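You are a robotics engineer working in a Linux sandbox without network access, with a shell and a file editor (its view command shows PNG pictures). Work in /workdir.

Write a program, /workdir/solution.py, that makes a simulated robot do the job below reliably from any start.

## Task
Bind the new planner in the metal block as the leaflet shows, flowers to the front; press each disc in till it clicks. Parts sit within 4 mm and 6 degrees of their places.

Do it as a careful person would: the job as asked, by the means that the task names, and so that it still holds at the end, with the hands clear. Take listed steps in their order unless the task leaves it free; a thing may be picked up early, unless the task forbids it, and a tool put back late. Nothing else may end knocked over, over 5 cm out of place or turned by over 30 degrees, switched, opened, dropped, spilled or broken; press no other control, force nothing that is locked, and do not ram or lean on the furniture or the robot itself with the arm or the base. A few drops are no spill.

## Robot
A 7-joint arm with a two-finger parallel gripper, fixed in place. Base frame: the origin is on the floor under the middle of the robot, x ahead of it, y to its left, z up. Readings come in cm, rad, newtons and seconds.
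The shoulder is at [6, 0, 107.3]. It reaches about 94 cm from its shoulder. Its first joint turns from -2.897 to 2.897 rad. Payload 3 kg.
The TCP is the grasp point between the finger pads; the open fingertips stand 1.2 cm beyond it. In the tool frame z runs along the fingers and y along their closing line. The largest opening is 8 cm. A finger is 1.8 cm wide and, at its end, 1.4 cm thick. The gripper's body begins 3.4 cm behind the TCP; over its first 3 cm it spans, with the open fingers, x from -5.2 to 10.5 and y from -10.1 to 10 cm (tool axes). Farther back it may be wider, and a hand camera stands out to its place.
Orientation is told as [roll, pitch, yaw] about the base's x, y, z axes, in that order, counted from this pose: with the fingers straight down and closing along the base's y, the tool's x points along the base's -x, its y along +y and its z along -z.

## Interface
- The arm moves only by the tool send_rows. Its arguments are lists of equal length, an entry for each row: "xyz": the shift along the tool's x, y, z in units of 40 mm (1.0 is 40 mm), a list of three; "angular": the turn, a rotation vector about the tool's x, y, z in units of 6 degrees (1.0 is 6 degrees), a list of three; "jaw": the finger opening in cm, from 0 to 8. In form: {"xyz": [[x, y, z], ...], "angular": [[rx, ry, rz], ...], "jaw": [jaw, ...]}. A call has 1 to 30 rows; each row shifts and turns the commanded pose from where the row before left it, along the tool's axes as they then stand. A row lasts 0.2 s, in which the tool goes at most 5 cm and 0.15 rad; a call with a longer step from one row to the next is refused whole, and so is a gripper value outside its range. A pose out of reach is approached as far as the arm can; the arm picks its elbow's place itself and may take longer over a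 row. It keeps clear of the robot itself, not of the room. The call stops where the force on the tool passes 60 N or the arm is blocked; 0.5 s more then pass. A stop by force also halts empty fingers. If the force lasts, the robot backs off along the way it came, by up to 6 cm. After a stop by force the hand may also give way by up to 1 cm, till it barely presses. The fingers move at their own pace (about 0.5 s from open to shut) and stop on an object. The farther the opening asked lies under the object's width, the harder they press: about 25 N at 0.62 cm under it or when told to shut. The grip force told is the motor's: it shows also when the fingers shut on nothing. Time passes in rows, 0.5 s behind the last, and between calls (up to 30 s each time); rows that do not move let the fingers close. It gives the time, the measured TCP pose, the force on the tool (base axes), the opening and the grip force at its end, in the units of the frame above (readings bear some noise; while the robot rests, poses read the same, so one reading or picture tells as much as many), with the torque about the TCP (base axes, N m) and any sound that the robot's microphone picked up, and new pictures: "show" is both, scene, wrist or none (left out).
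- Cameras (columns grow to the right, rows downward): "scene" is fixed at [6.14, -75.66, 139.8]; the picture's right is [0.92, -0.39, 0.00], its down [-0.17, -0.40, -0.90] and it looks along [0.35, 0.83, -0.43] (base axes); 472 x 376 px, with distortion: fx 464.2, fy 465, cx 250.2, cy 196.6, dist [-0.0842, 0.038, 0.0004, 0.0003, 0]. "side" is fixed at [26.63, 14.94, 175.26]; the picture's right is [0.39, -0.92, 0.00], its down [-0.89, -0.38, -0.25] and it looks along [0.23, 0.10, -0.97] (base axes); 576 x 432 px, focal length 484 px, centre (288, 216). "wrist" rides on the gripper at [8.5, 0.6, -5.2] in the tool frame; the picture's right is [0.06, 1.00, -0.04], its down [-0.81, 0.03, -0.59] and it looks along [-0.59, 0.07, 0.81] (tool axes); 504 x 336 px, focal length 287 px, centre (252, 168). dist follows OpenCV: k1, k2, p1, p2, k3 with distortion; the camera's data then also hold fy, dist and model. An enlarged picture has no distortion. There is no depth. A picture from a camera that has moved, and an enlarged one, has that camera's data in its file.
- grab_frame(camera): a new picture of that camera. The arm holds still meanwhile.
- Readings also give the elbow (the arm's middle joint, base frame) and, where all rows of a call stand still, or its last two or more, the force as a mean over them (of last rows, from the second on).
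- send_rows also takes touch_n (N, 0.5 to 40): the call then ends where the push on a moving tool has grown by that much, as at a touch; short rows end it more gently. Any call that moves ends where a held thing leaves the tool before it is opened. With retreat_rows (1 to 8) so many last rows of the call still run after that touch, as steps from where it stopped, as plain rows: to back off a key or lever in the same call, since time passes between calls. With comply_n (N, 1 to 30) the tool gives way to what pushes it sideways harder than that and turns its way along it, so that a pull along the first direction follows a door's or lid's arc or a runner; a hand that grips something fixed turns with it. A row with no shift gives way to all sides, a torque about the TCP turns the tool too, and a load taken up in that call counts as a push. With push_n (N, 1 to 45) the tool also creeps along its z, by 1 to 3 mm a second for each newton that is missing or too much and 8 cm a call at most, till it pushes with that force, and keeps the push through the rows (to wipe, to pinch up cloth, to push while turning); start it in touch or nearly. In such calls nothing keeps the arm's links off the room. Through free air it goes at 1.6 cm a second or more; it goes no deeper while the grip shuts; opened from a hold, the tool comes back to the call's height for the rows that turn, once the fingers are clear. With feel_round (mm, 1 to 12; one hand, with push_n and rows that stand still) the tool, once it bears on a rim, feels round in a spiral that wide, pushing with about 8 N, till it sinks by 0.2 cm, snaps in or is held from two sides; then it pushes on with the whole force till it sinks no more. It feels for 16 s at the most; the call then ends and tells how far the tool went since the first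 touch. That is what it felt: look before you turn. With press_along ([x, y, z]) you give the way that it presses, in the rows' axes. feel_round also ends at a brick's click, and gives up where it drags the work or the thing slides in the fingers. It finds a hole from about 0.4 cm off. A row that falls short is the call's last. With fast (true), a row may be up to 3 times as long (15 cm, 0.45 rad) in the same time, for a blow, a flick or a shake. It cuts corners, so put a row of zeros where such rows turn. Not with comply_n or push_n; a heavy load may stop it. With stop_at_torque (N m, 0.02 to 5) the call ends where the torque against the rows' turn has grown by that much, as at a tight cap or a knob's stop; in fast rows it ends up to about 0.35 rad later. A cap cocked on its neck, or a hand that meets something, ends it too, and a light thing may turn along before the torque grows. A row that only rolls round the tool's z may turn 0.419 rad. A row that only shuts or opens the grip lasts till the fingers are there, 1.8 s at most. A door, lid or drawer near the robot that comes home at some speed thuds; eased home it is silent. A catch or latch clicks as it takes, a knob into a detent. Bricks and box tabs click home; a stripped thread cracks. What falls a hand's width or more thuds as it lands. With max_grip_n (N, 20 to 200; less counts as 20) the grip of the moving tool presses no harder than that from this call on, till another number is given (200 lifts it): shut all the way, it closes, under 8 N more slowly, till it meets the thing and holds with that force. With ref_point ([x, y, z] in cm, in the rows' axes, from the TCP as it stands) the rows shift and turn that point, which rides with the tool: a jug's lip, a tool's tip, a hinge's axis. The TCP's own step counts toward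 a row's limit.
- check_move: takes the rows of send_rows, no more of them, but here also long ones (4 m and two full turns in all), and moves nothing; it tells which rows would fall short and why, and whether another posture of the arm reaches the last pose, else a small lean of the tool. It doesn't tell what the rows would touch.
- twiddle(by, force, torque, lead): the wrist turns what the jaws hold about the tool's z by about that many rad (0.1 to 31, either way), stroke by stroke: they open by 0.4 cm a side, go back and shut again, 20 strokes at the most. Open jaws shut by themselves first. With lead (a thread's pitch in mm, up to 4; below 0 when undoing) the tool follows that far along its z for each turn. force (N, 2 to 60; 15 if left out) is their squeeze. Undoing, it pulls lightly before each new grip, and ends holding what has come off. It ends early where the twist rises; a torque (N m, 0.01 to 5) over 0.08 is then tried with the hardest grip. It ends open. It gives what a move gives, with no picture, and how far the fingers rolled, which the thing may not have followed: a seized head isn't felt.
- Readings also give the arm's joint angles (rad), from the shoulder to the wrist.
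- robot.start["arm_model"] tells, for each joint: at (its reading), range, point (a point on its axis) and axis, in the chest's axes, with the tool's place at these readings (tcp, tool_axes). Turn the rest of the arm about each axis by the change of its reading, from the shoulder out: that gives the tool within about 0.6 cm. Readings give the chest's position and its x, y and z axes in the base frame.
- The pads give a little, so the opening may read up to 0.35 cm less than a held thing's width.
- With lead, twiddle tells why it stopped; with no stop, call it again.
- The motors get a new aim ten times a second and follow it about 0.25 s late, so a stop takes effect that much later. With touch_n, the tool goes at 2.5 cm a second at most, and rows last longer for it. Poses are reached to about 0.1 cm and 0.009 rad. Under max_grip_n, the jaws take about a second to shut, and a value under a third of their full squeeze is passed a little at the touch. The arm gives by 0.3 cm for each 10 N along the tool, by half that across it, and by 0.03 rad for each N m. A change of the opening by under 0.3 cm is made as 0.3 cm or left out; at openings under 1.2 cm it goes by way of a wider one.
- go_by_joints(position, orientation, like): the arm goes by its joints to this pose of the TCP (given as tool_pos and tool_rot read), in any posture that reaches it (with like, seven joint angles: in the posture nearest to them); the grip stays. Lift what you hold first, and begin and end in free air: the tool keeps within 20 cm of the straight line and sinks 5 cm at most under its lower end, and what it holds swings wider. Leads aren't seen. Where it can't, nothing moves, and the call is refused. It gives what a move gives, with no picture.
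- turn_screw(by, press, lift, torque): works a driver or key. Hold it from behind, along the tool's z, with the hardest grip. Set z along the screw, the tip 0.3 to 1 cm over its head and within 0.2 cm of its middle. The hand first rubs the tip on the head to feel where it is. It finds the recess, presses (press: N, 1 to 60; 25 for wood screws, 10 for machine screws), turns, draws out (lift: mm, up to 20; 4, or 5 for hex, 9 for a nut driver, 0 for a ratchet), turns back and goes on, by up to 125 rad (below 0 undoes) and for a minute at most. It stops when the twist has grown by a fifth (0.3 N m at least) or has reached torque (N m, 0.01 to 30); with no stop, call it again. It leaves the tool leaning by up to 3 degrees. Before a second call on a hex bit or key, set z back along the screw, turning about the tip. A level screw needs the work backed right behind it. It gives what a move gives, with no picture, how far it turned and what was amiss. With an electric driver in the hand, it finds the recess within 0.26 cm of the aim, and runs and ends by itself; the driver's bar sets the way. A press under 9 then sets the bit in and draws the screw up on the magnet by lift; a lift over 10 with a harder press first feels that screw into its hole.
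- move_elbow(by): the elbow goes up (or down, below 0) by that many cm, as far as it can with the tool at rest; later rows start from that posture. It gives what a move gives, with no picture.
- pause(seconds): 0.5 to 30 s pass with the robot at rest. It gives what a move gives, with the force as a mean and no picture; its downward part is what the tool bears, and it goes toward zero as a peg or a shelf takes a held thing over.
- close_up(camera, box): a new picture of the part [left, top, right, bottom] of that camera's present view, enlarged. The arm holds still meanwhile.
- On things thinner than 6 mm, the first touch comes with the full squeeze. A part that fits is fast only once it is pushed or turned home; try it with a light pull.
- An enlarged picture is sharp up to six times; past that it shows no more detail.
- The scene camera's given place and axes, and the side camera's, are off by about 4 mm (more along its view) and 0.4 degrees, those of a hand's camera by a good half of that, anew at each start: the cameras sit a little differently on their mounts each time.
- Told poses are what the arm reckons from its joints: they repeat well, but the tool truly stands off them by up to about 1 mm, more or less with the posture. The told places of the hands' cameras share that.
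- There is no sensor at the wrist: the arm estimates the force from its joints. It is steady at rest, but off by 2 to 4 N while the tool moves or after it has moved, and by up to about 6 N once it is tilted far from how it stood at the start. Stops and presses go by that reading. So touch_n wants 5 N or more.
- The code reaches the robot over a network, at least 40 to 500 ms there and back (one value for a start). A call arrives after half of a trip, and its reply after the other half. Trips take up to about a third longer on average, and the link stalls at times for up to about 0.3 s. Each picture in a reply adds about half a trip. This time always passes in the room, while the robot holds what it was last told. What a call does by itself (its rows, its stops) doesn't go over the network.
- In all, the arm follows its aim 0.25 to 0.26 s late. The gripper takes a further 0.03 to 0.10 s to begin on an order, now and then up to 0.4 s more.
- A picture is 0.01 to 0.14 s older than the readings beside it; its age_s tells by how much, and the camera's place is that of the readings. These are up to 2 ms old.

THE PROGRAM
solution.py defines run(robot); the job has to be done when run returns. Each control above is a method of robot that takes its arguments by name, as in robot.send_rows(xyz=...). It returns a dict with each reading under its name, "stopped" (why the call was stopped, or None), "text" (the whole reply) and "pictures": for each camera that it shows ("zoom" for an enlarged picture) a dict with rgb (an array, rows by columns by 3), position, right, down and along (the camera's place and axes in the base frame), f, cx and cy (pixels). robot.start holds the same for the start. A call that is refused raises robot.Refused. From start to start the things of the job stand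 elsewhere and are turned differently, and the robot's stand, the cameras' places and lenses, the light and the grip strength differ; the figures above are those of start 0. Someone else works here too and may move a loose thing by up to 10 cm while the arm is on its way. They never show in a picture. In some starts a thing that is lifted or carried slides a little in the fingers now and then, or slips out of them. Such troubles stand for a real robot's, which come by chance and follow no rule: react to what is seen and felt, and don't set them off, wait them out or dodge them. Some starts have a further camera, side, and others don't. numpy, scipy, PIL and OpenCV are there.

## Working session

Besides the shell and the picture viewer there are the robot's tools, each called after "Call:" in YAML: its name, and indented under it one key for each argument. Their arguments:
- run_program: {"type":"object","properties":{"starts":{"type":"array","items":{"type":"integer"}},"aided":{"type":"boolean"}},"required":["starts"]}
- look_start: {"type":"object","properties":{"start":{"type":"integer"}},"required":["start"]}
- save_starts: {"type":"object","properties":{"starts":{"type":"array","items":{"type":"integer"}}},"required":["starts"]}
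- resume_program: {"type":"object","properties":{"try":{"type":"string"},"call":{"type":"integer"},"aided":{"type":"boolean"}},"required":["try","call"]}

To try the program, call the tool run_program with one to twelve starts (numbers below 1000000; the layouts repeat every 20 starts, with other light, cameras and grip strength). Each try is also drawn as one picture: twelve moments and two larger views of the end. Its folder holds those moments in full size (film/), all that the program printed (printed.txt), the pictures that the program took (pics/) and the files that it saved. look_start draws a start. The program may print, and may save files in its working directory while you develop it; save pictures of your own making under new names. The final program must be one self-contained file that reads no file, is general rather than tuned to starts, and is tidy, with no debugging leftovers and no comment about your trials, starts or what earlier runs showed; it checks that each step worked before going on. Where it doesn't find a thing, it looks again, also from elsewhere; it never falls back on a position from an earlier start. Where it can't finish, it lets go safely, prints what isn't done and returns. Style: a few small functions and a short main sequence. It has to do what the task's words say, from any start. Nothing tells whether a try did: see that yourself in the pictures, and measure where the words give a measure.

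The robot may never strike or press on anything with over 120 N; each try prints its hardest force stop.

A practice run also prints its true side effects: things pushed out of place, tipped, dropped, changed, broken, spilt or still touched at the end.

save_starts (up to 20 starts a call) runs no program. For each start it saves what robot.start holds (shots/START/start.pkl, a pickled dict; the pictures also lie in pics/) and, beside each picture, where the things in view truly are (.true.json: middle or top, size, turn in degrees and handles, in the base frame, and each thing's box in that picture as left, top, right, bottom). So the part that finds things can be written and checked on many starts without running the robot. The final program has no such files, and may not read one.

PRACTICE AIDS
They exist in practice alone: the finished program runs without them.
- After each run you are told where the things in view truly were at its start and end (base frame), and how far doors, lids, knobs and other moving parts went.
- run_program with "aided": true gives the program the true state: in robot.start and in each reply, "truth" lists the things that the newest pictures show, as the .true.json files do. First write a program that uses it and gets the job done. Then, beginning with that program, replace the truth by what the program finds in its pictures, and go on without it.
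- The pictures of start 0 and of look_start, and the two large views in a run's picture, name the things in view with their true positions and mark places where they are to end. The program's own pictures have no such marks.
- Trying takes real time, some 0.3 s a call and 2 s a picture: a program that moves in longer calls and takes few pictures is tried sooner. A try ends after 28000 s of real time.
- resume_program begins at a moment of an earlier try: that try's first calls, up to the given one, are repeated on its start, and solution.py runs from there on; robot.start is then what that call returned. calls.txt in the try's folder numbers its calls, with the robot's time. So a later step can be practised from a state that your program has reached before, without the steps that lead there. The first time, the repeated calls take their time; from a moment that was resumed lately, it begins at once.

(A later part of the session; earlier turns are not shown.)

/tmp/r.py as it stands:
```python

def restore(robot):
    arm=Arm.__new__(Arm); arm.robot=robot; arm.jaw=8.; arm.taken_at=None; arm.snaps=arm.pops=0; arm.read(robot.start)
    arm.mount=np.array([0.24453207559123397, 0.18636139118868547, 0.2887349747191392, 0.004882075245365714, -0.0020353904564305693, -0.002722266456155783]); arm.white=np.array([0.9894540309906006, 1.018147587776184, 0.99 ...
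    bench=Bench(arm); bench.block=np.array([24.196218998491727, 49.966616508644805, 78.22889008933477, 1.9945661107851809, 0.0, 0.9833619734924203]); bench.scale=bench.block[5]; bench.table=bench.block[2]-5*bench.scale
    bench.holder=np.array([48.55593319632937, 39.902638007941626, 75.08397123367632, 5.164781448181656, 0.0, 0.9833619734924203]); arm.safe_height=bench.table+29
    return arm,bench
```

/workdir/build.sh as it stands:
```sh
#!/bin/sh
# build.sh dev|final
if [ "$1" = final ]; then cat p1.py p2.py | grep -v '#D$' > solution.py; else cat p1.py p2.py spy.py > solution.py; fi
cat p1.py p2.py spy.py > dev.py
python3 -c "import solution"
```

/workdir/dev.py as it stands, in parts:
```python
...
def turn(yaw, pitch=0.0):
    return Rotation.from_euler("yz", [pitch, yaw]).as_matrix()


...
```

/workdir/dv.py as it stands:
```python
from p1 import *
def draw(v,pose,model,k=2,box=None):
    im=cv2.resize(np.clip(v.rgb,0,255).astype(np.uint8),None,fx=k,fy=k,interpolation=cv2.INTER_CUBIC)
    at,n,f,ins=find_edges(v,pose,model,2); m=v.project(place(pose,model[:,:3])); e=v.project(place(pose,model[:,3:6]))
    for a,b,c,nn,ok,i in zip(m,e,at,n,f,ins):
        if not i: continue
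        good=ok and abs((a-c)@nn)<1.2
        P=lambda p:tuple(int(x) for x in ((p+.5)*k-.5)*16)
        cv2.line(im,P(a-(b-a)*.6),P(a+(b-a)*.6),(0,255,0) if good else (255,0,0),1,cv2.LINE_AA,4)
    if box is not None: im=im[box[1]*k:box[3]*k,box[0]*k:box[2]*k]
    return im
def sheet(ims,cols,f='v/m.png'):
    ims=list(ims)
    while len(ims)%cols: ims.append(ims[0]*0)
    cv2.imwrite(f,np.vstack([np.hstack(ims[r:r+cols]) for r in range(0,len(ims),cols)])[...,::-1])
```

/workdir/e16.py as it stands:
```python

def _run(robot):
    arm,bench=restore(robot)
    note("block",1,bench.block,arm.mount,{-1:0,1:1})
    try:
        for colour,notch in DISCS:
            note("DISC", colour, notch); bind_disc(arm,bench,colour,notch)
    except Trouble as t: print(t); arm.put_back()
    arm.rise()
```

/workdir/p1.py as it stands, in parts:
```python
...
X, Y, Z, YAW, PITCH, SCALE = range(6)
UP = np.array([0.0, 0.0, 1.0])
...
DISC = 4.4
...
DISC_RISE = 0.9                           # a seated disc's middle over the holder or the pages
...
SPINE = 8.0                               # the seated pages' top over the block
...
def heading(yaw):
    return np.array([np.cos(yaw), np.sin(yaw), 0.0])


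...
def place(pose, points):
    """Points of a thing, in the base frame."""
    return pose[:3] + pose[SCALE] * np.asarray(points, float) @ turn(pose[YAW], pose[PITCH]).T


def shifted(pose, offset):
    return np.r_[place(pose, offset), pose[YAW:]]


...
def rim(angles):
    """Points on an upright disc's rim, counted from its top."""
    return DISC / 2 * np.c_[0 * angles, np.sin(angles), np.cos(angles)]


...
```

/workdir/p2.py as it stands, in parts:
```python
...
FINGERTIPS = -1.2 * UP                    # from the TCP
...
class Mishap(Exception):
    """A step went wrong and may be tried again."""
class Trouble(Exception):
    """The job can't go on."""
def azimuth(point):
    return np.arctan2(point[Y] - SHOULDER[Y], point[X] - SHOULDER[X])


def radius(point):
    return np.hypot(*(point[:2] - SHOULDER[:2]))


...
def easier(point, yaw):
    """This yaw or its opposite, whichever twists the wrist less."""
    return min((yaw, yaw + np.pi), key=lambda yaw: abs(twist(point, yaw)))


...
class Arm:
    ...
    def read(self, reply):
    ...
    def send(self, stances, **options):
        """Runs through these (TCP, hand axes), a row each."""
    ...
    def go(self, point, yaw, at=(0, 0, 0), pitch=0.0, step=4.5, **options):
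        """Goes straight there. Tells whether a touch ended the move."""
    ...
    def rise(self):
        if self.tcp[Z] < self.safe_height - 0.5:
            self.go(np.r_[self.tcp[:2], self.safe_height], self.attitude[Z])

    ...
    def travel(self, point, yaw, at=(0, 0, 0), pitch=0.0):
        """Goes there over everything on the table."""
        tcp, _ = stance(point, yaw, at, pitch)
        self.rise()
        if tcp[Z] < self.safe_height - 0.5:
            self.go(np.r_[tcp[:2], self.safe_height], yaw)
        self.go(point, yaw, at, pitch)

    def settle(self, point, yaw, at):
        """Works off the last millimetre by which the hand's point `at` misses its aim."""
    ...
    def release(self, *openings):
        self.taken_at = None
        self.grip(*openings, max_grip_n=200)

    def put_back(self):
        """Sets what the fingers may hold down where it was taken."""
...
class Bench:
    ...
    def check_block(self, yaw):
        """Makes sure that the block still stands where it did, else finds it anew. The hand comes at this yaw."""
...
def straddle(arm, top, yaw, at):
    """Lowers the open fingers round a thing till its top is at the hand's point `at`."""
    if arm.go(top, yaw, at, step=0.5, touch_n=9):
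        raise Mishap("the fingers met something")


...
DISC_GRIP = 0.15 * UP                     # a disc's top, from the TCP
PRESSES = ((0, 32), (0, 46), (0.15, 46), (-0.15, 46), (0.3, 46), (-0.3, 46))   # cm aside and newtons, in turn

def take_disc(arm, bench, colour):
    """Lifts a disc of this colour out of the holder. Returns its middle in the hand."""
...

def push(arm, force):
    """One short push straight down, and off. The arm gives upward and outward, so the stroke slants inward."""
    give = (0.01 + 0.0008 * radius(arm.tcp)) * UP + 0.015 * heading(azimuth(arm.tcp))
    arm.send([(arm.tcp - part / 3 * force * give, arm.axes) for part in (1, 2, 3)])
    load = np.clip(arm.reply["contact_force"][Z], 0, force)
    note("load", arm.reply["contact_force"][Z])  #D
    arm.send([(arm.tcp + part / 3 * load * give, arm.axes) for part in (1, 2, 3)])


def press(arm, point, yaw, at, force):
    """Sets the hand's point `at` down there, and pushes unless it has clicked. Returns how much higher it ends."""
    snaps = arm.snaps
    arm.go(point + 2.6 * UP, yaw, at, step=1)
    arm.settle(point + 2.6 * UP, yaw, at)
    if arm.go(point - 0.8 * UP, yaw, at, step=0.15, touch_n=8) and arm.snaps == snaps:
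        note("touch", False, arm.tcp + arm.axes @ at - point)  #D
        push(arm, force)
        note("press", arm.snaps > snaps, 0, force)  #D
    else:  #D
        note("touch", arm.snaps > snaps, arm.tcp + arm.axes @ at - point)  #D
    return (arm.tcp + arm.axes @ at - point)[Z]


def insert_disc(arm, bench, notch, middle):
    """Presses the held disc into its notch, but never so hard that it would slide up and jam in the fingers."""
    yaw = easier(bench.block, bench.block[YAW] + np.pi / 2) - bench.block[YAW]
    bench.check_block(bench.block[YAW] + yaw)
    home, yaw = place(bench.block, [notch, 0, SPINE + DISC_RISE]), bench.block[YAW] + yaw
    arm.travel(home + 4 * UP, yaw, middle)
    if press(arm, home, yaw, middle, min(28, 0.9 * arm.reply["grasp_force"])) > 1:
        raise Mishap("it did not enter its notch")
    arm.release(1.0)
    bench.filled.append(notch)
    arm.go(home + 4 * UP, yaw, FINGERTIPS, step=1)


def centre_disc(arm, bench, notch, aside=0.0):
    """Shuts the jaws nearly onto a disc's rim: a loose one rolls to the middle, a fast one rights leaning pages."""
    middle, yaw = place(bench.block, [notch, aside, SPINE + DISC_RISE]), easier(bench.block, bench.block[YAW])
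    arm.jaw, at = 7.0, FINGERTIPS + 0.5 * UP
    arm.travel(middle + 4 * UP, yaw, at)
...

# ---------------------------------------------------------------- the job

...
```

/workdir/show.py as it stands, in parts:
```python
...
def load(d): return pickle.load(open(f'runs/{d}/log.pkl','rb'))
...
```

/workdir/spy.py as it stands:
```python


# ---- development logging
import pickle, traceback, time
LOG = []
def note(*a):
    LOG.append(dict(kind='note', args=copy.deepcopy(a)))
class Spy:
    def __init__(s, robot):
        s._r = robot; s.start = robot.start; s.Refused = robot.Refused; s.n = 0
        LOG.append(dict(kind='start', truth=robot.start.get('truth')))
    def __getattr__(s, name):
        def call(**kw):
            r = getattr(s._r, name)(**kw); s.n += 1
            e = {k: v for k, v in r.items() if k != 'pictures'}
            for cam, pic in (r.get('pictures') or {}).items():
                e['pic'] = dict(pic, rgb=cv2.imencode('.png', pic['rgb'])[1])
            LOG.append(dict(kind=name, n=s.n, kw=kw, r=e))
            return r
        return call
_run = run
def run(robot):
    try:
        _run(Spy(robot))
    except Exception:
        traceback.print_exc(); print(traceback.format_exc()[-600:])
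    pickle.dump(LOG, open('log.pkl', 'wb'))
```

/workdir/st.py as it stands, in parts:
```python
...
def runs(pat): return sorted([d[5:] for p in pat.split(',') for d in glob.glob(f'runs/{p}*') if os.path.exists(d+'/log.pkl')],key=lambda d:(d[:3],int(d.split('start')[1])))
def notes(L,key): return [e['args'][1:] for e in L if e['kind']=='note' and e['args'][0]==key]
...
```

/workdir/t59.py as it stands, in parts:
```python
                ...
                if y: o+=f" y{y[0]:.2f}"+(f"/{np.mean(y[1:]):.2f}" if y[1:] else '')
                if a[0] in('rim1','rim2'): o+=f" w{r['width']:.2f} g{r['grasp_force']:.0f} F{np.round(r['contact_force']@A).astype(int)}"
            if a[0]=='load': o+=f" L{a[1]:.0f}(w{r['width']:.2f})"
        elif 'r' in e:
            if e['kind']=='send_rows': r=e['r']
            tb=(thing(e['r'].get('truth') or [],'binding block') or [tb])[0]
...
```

```bash
cd /workdir
cat t54.py; cat st.py; cat > t60.py <<'E'
from st import *
import collections
rows={}
for p in ('025','028','036','039','044','047','048','049'):
  for d in runs(p):
    try: L=load(d)
    except Exception: continue
    G=[];S=[]
    for e in L:
        if e['kind']=='send_rows': r=e['r']
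        if e['kind']=='note':
            a=e['args']
            if a[0]=='touch' and r['width']>.2:
                G.append(r['grasp_force'])
                if a[1]: S.append('t')
            if a[0]=='press' and r['width']>.2: S.append((str(int(a[3]))[0] if a[2]==0 else 'a') if a[1] else '.')
    if G: print(d[4:].replace('start',''),f'g{np.median(G):.0f}',''.join(S),end=' | ')
E
python3 t60.py
```

```text
from st import *
from lib0 import thing
R=[]
for d in runs('024,025,028,03,04,05'):
    L=load(d)
    if not notes(L,'block'): continue
    blk=notes(L,'block')[-1]; b=blk[1].copy(); b[3]+=np.pi*(blk[3][1]<blk[3][-1]); A=turn(b[3]); S=[]; k=-1; tips=False; tb=None
    for i,e in enumerate(L):
        if e['kind']=='send_rows': S.append(e); tb=(thing(e['r'].get('truth') or [],'binding block') or [tb])[0]
        if e['kind']!='note': continue
        a=e['args']
        if a[0]=='DISC': k+=1; tips=False; j=0
        if a[0]=='fingertips': tips=True; j=0
        if a[0]=='touch' and S[-1]['r'].get('truth'):
            def st(e):
                r=e['r']; T=r['truth']; D=thing(T,'binding disc'); c=np.array(min(D,key=lambda t:np.linalg.norm(np.subtract(t['centre'],r['tool_pos'])))['centre'])
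                oth=[((t['centre']-np.array(tb['centre']))@A)[1] for t in D if t['centre'][2]>b[2]+6 and list(t['centre'])!=list(c)]
                ye=thing(T,'yellow section'); yy=((ye[0]['centre']-np.array(tb['centre']))@A)[1] if ye else np.nan
                return dict(y=((c-tb['centre'])@A)[1],x=((c-tb['centre'])@A)[0],z=c[2]-tb['foot_top_z'][1]-8.9*b[5],bite=c[2]+2.2*b[5]-r['tool_pos'][2],oth=np.mean(oth) if oth else np.nan,ye=yy,yt=ye[0]['tilt'] if ye else -1,F=np.array(r['contact_force'])@A,heard=r.get('heard') or '',w=r['width'],gf=r['grasp_force'],stop='its limit' in (r['stopped'] or ''),tcp=(np.array(r['tool_pos'])-tb['centre'])@A)
            nx=[]; pushed=None
            for e2 in L[i+1:i+12]:
                if e2['kind']=='send_rows': nx.append(e2)
                if e2['kind']=='note' and e2['args'][0]=='press' and pushed is None and len(nx)<=2: pushed=e2['args'][2:]
            R.append(dict(run=d,n=S[-1]['n'],k=k,j=j,tips=tips,pre=st(S[-2]),touch=st(S[-1]),next=[st(x) for x in nx[:4] if thing(x['r'].get('truth') or [],'binding disc')],pushed=pushed,r=np.hypot(b[0]-6,b[1]),out=heading(np.arctan2(b[1],b[0]-6))@A)); j+=1
pickle.dump(R,open('v/press.pkl','wb')); print(len(R))
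from show import *
import glob,os
def runs(pat): return sorted([d[5:] for p in pat.split(',') for d in glob.glob(f'runs/{p}*') if os.path.exists(d+'/log.pkl')],key=lambda d:(d[:3],int(d.split('start')[1])))
def notes(L,key): return [e['args'][1:] for e in L if e['kind']=='note' and e['args'][0]==key]
def g(x): return f(np.round(x,2)).replace('0.','.') if np.max(np.abs(x))<10 else f(np.round(x,1))
from dv import *
def walk(d,key):
    """yields (n, view, last send_rows reply, note args, block, truth) at each note `key`"""
    L=load(d); b=notes(L,'block')[-1]; block=b[1].copy(); block[3]+=np.pi*(b[3][1]<b[3][-1]); w=notes(L,'white'); w=w[-1][0] if w else 1.
    for e in L:
        if e['kind']=='send_rows': r=e['r']
        if e['kind']=='grab_frame': p=e
        if e['kind']=='note' and e['args'][0]==key: yield p['n'],View(pic(p),b[2].copy(),w),r,e['args'][1:],block,p['r'].get('truth')
203 g58 2tttt2t | 206 g41 ttttttt | 207 g36 ttt2tt2 | 209 g46 ttttttt | 210 g13 tt2t | 212 g62 ttttttt | 213 g61 ttttttt | 216 g56 ttttttt | 217 g60 ttt2t2t | 218 g40 ttttttt | 219 g63 ttttttt | 220 g39 tttttt2 | 130 g61 t2tttt2 | 131 g40 ttttttt | 136 g23 2222222 | 157 g52 .42.4.422 | 210 g22 ttttttt | 221 g28 2tt22t2 | 222 g53 ttttttt | 223 g66 222ttt2 | 224 g68 2.4.4 | 225 g26 ttttttt | 226 g66 tttt2tt | 227 g60 ttttttt | 157 g52 .42.4.42.4....... | 224 g68 22.4 | 251 g64 22t22t2 | 252 g36 t2t2t2t | 253 g37 ttttttt | 254 g24 222t222 | 255 g21 ttt | 256 g39 ttt2tt2 | 257 g24 ttttttt | 258 g49 tt22ttt | 259 g29 .4.4.4.4.4.4.4 | 260 g50 2.422222 | 261 g67 2.4.422 | 264 g38 ttttt | 265 g50 22222 | 266 g62 t2tt | 157 g52 .42.4.422........a | 224 g68 2.42.4.422 | 255 g21 ttttttt | 276 g42 ttttttt | 278 g32 22222......a2 | 279 g53 2tt2ttt | 280 g60 ttttttt | 281 g54 ttttttt | 282 g48 t222ttt |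 286 g53 22t222t | 288 g63 ttttttt | 293 g37 ttttttt | 313 g66 ttttttt | 314 g38 ttttttt | 315 g36 t2t2tt2 | 316 g43 t222222 | 317 g57 t2222tt | 318 g40 tt2 | 319 g53 t222ttt | 323 g23 t22t222 | 328 g49 ttttttt | 325 g23 22t2.42 | 330 g23 t.42tt | 333 g26 2t22t | 334 g35 tt2.tt | 336 g47 .4.42.4.4.4 | 338 g28 2.42.4 | 340 g29 t2t2222 | 341 g22 t2t22t2 | 342 g44 ttttttt | 343 g20 tttttt..a | 344 g55 ttttttt | 345 g54 tttttt2 | 346 g66 ttttttt | 347 g46 ttttttt | 348 g22 ttttt2t | 349 g37 ttttttt | 350 g45 ttttttt | 351 g46 2tttttt | 
```

```bash
cd /workdir
cat > t61.py <<'E'
from st import *
from lib0 import thing
for d in runs('016,024,025,028,03,04'):
    try: L=load(d)
    except Exception: continue
    if not any('pop' in str(e['r'].get('heard')) for e in L if 'r' in e): continue
    b=notes(L,'block')[-1]; A=turn(b[1][3]+np.pi*(b[3][1]<b[3][-1])); o=d
    for e in L:
        if 'r' in e and e['r'].get('heard') and 'tool_pos' in e['r'] and ('pop' in e['r']['heard'] or 'snap' in e['r']['heard']):
            r=e['r']; p=(np.array(r['tool_pos'])-b[1][:3])@A
            o+=f" | {e['n']} {r['heard']} k{p[0]/2.54/b[1][5]:.0f}"+(f" z{p[2]:.0f} w{r['width']:.1f} F{np.round(r['contact_force']).astype(int)}" if 'pop' in r['heard'] else ' tips' if r['width']<.2 else '')
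    print(o)
E
python3 t61.py | cut -c1-420
```

```text
016_start131 | 256 snap k-3 | 283 snap k-1 | 314 pop k1 z11 w0.4 F[-1 -1  2] | 315 snap k1 | 346 snap k3 | 373 snap k-2 | 400 snap k0 | 428 snap k2
025_start210 | 263 snap k-3 | 296 snap k-1 | 326 snap k1 | 358 snap k3 | 392 snap k-2 | 423 snap k-0 | 424 pop k-0 z11 w0.9 F[ 0  1 -2] | 455 snap k2
028_start130 | 252 snap k-3 | 282 pop k-1 z11 w0.4 F[-1 -1  0] | 283 snap k-1 | 298 snap k-3 tips | 327 snap, pop k1 z11 w0.4 F[ 0 -1  1] | 342 snap k-3 tips | 371 snap k3 | 400 snap, pop k-2 z11 w0.4 F[-2  0  1] | 429 snap k-3 tips | 462 snap k0 | 492 snap k2
048_start334 | 231 snap k-3 | 281 snap k-1 | 311 snap k1 | 373 pop k-1 z4 w5.3 F[ 0 -1  0] | 419 snap k-2 | 434 pop k-1 z12 w0.0 F[0 0 2] | 439 snap k-3 tips | 443 pop, pop k-2 z12 w0.0 F[0 0 2] | 448 snap k1 tips | 465 snap k-1 tips | 494 snap k-3 tips | 546 snap k-0 | 547 pop k0 z11 w0.9 F[ 0 -1 -1] | 552 snap k0 tips
049_start343 | 242 snap k-3 | 272 snap k-1 | 302 snap k1 | 330 snap k3 | 366 snap k-2 | 396 snap k0 | 397 pop k0 z11 w1.0 F[-1  1  0] | 403 snap k0 tips | 454 snap, pop k2 z10 w0.4 F[ 0 -2  1] | 455 pop, thud k2 z10 w0.4 F[ 0 -3  0] | 461 snap k2 tips | 468 pop k2 z12 w0.0 F[ 1 -1  0]
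```

```bash
cd /workdir && cp p2.py p2_052.py && cat > ed22.py <<'E'
s=open('p2.py').read()
a=s.index('PRESSES = '); b=s.index('\n',a)
s=s[:a]+'''PRESSES = ((0, 28), (0, 42), (0.12, 48), (-0.12, 48),   # cm aside and newtons, in turn
           (0.3, 48), (-0.3, 48), (0.45, 48), (-0.45, 48), (0, 48))'''+s[b:]
a=s.index('def push(arm, force):'); b=s.index('# ---------------------------------------------------------------- the job')
s=s[:a]+'''def push(arm, force):
    """One short push straight down, and off. The arm gives upward and outward, so the stroke slants inward."""
    give = (0.01 + 0.0008 * radius(arm.tcp)) * UP + 0.015 * heading(azimuth(arm.tcp))
    more = force - np.clip(arm.reply["contact_force"][Z], 0, force)
    arm.send([(arm.tcp - part / 3 * more * give, arm.axes) for part in (1, 2, 3)])
    load = np.clip(arm.reply["contact_force"][Z], 0, force)
    note("load", arm.reply["contact_force"][Z])  #D
    arm.send([(arm.tcp + part / 3 * load * give, arm.axes) for part in (1, 2, 3)])


def insert_disc(arm, bench, notch, middle):
    """Presses the held disc into its notch, but never so hard that it slides up and jams in the fingers."""
    across = easier(bench.block, bench.block[YAW] + np.pi / 2) - bench.block[YAW]
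    bench.check_block(bench.block[YAW] + across)
    home, yaw = shifted(bench.block, [notch, 0, SPINE + DISC_RISE]), bench.block[YAW] + across
    arm.travel(place(home, [0, 0, 4]), yaw, middle)
    snaps, grip = arm.snaps, arm.reply["grasp_force"]
    for aside, force in PRESSES:
        point = place(home, [0, aside, 0])
        arm.go(point + 2.6 * UP, yaw, middle, step=1)
        arm.settle(point + 2.6 * UP, yaw, middle)
        arm.go(point - 0.8 * UP, yaw, middle, step=0.15, touch_n=8)
        higher = (arm.tcp + arm.axes @ middle - point)[Z]
        note("touch", arm.snaps > snaps, arm.tcp + arm.axes @ middle - point)  #D
        if arm.snaps == snaps and higher > -0.25:
            push(arm, min(force, grip))
            note("press", arm.snaps > snaps, aside, min(force, grip))  #D
        if arm.snaps > snaps or higher < -0.25 or force > grip + 6:
            break
    if abs(aside) > 0.2:                      # the pages lean: draw them upright
        arm.go(arm.tcp + home[:3] - point, yaw, step=0.1)
    arm.release(1.0)
    bench.filled.append(notch)
    arm.go(place(home, [0, 0, 4]), yaw, FINGERTIPS, step=1)


def all_fast(arm, bench):
    return arm.snaps - arm.pops >= len(bench.filled)


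def press_by_rim(arm, bench, notch, presses):
    """Shuts the jaws on the upper half of a disc's rim. That centres it, and they can push hard with no slip."""
    hold, yaw = shifted(bench.block, [notch, 0, SPINE + DISC_RISE + DISC / 4]), easier(bench.block, bench.block[YAW])
    arm.jaw = 7.0
    arm.travel(place(hold, [0, 0, 3]), yaw, FINGERTIPS)
    straddle(arm, hold, yaw, FINGERTIPS)
    arm.settle(hold, yaw, FINGERTIPS)
    note("rim0", round(notch / 2.54))  #D
    arm.grip(DISC * bench.scale + 0.1, 2.4)
    note("rim1")  #D
    if arm.reply["width"] < 2.6:
        bench.filled.remove(notch)
        raise Mishap("it fell out of its notch")
    for aside, force in presses:
        if not all_fast(arm, bench):
            arm.go(place(hold, [0, aside, 0]), yaw, FINGERTIPS, step=0.1)
            push(arm, force)
            note("rim2")  #D
    arm.go(hold, yaw, FINGERTIPS, step=0.1)
    arm.grip(5.5)
    arm.rise()
    note("rim3")  #D


def secure_discs(arm, bench):
    """Presses again if the last disc has not clicked in, or on each in turn if one was heard to come loose."""
    rounds = product((PRESSES[:2], PRESSES), bench.filled[::-1]) if arm.pops else [(PRESSES, bench.filled[-1])]
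    for presses, notch in rounds:
        if not all_fast(arm, bench):
            press_by_rim(arm, bench, notch, presses)
    if not all_fast(arm, bench):
        raise Mishap("it did not click in")


def bind_disc(arm, bench, colour, notch):
    for _ in range(6):
        try:
            if notch not in bench.filled:
                insert_disc(arm, bench, notch, take_disc(arm, bench, colour))
            return secure_discs(arm, bench)
        except Mishap as mishap:
            print(f"A {colour} disc: {mishap}.")
            arm.put_back()
    raise Trouble(f"a {colour} disc is not fast in its notch")


'''+s[b:]
open('p2.py','w').write(s)
E
python3 ed22.py; cat p1.py p2.py spy.py /tmp/r.py e16.py > solution.py; python3 -c "import solution"; awk 'length>116' p2.py
```

```text
        """The hand's yaw along the holder: toward the block if the wrist allows, so that it has room to lean back."""
    hold, yaw = shifted(bench.block, [notch, 0, SPINE + DISC_RISE + DISC / 4]), easier(bench.block, bench.block[YAW])
```

Call:
resume_program:
  try: "036_start259"
  call: 197
  aided: true

```text
start 259: the program ran to its end; ended at 935 s after 392 calls; force stops 0; side effects: none; picture: runs/053_start259/film.png
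truly, at the start (base frame, cm): binding block middle [24.2, 49.9, 75.8], turned 114.0 degrees; front cover middle [8.3, 71.5, 80.0], turned -55.0 degrees; pink section middle [14.9, 76.1, 79.7], turned 125.0 degrees; yellow section middle [1.9, 67.1, 79.7], turned 125.0 degrees; blue section middle [11.6, 73.8, 79.7], turned 125.0 degrees; back cover middle [5.1, 69.2, 80.0], turned -55.0 degrees; binding disc middle [49.8, 37.1, 76.0], turned -64.0 degrees; binding disc middle [44.4, 48.1, 76.0], turned -64.0 degrees; binding disc middle [51.1, 34.3, 76.0], turned -64.0 degrees; binding disc middle [52.5, 31.6, 76.0], turned 116.0 degrees; binding disc middle [47.1, 42.6, 76.0], turned 116.0 degrees; binding disc middle [45.8, 45.3, 76.0], turned -64.0 degrees; binding disc middle [48.4, 39.8, 76.0], turned 116.0 degrees; disc rack middle [48.4, 39.8, 74.2], turned -64.0 degrees
truly, at the end (base frame, cm): binding block middle [24.1, 49.9, 75.8], turned 114.0 degrees; front cover middle [25.5, 50.6, 80.0], turned 114.0 degrees; pink section middle [24.8, 50.2, 80.4], turned 114.0 degrees; yellow section middle [24.0, 49.9, 80.4], turned 114.0 degrees; blue section middle [23.3, 49.6, 80.4], turned 114.0 degrees; back cover middle [22.7, 49.3, 80.0], turned -66.0 degrees; binding disc middle [25.0, 47.6, 87.0], turned 115.0 degrees; binding disc middle [22.0, 54.5, 87.0], turned 115.0 degrees; binding disc middle [27.1, 43.0, 87.0], turned 114.0 degrees; binding disc middle [26.0, 45.3, 87.0], turned -66.0 degrees; binding disc middle [21.0, 56.8, 87.0], turned -66.0 degrees; binding disc middle [24.0, 49.9, 87.0], turned 114.0 degrees; binding disc middle [23.0, 52.2, 87.0], turned -66.0 degrees; page rack middle [8.4, 71.6, 75.0], turned -55.0 degrees; leaflet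 middle [48.1, 74.6, 86.6], turned -64.0 degrees; disc rack middle [48.4, 39.9, 74.2], turned -64.0 degrees
```

```bash
cd /workdir && python3 t59.py 053 | cut -c1-260; python3 t58.py 053 full | cut -c1-100; cat runs/053_start259/printed.txt
```

```text
053_start259
 0: y-.07 L28(w.37) y-.03 L26(w.37)
    rim@40(-3,) y.19 y.06 w3.63 g29 F[1 0 0] L31(w3.60) y.01 w3.63 g29 F[1 1 2] <snap> L40(w3.60) y-.07 w3.60 g29 F[-2 -1  2] y-.03
 51: y-.01/.06 L29(w.37) y.08/.06 L28(w.37)
    rim@93(-1,) y.44/.06 y-.01/-.25 w3.66 g29 F[0 1 1] L28(w3.66) y.03/-.25 w3.66 g29 F[0 3 0] L43(w3.66) <snap> y-.10/-.25 w3.66 g29 F[-1 -2  2] y-.01/-.03
 104: y.06/.07 L27(w.37) y-.08/.03 L28(w.37)
    rim@147(1,) y.24/.03 y.06/.03 w3.69 g29 F[ 1  0 -1] L26(w3.69) y.02/.09 w3.69 g29 F[0 2 2] <snap> L42(w3.69) y-.08/-.02 w3.69 g29 F[0 0 1] y.06/.07
 158: y-.01/.04 L28(w.37) y-.01/.08 L32(w.37)
    rim@203(3,) y.30/.04 y-.01/-.32 w3.69 g29 F[1 1 1] L26(w3.69) y.03/-.29 w3.69 g29 F[1 0 1] L42(w3.69) y-.06/-.34 w3.69 g28 F[0 1 0] L47(w3.69) y.17/-.28 w3.69 g29 F[-2  2  1] <snap> L49(w3.69) y-.23/-.38 w3.69 g29 F[1 0 0] y-.14/-.13
 220: y-.06/-.01 L27(w.37) y-.20/.06 L28(w.37)
    rim@270(-2,) y.16/-.01 y.03/-.21 w3.66 g29 F[ 1 -1  0] L26(w3.66) y.03/-.32 w3.66 g29 F[1 1 3] L42(w3.66) y-.10/-.36 w3.66 g29 F[0 1 0] L47(w3.66) y.12/-.36 w3.66 g29 F[0 3 4] <snap> L47(w3.66) y-.20/-.36 w3.66 g29 F[-1  0  3] y-.29/-.33
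 287: y-.22/-.34 L28(w.37) y-.13/-.21 L26(w.37)
    rim@325(0,) y.09/-.10 y-.13/-.12 w3.66 g29 F[ 1 -2  1] L29(w3.66) y-.04/-.00 w3.66 g29 F[0 0 0] <snap> L41(w3.66) y-.22/-.19 w3.66 g29 F[-3  0  2] y-.13/-.10
 336: y-.07/.01 L28(w.37) y-.07/.07 L30(w.37)
    rim@378(2,) y.16/.06 y-.07/-.30 w3.69 g29 F[ 0  1 -1] L29(w3.69) y-.11/-.30 w3.69 g29 F[1 0 0] L43(w3.69) y-.07/-.30 w3.69 g29 F[1 0 1] <snap> L50(w3.69) y-.11/-.03 w3.69 g29 F[ 0 -2  2] y.02/.09
053_start259
 0: y-.07 b.12 L28 y-.03 b.14 L26 L31 <snap> L40
 51: y-.01/.06 b.07 L29 y.08/.06 b.09 L28 L28 L43 <snap>
 104: y.06/.07 b.12 L27 y-.08/.03 b.13 L28 L26 <snap> L42
 158: y-.01/.04 b.06 L28 y-.01/.08 b.05 L32 L26 L42 L47 <snap> L49
 220: y-.06/-.01 b.20 L27 y-.20/.06 b.18 L28 L26 L42 L47 <snap> L47
 287: y-.22/-.34 b.06 L28 y-.13/-.21 b.08 L26 L29 <snap> L41
 336: y-.07/.01 b.14 L28 y-.07/.07 b.13 L30 L29 L43 <snap> L50
```

```bash
cd /workdir && python3 - <<'E'
s=open('p2.py').read()
s=s.replace('''"""The hand's yaw along the holder: toward the block if the wrist allows, so that it has room to lean back."""''','''"""The hand's yaw along the holder: toward the block if the wrist allows, for room to lean back."""''')
s=s.replace('''    hold, yaw = shifted(bench.block, [notch, 0, SPINE + DISC_RISE + DISC / 4]), easier(bench.block, bench.block[YAW])
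    arm.jaw = 7.0
''','''    hold = shifted(bench.block, [notch, 0, SPINE + DISC_RISE + DISC / 4])
    yaw = easier(hold, hold[YAW])
    arm.jaw = 7.0
''')
open('p2.py','w').write(s)
E
awk 'length>116' p1.py p2.py; ./build.sh dev; cp p1.py p1_054.py; cp p2.py p2_054.py
```

```text
(no output)
```

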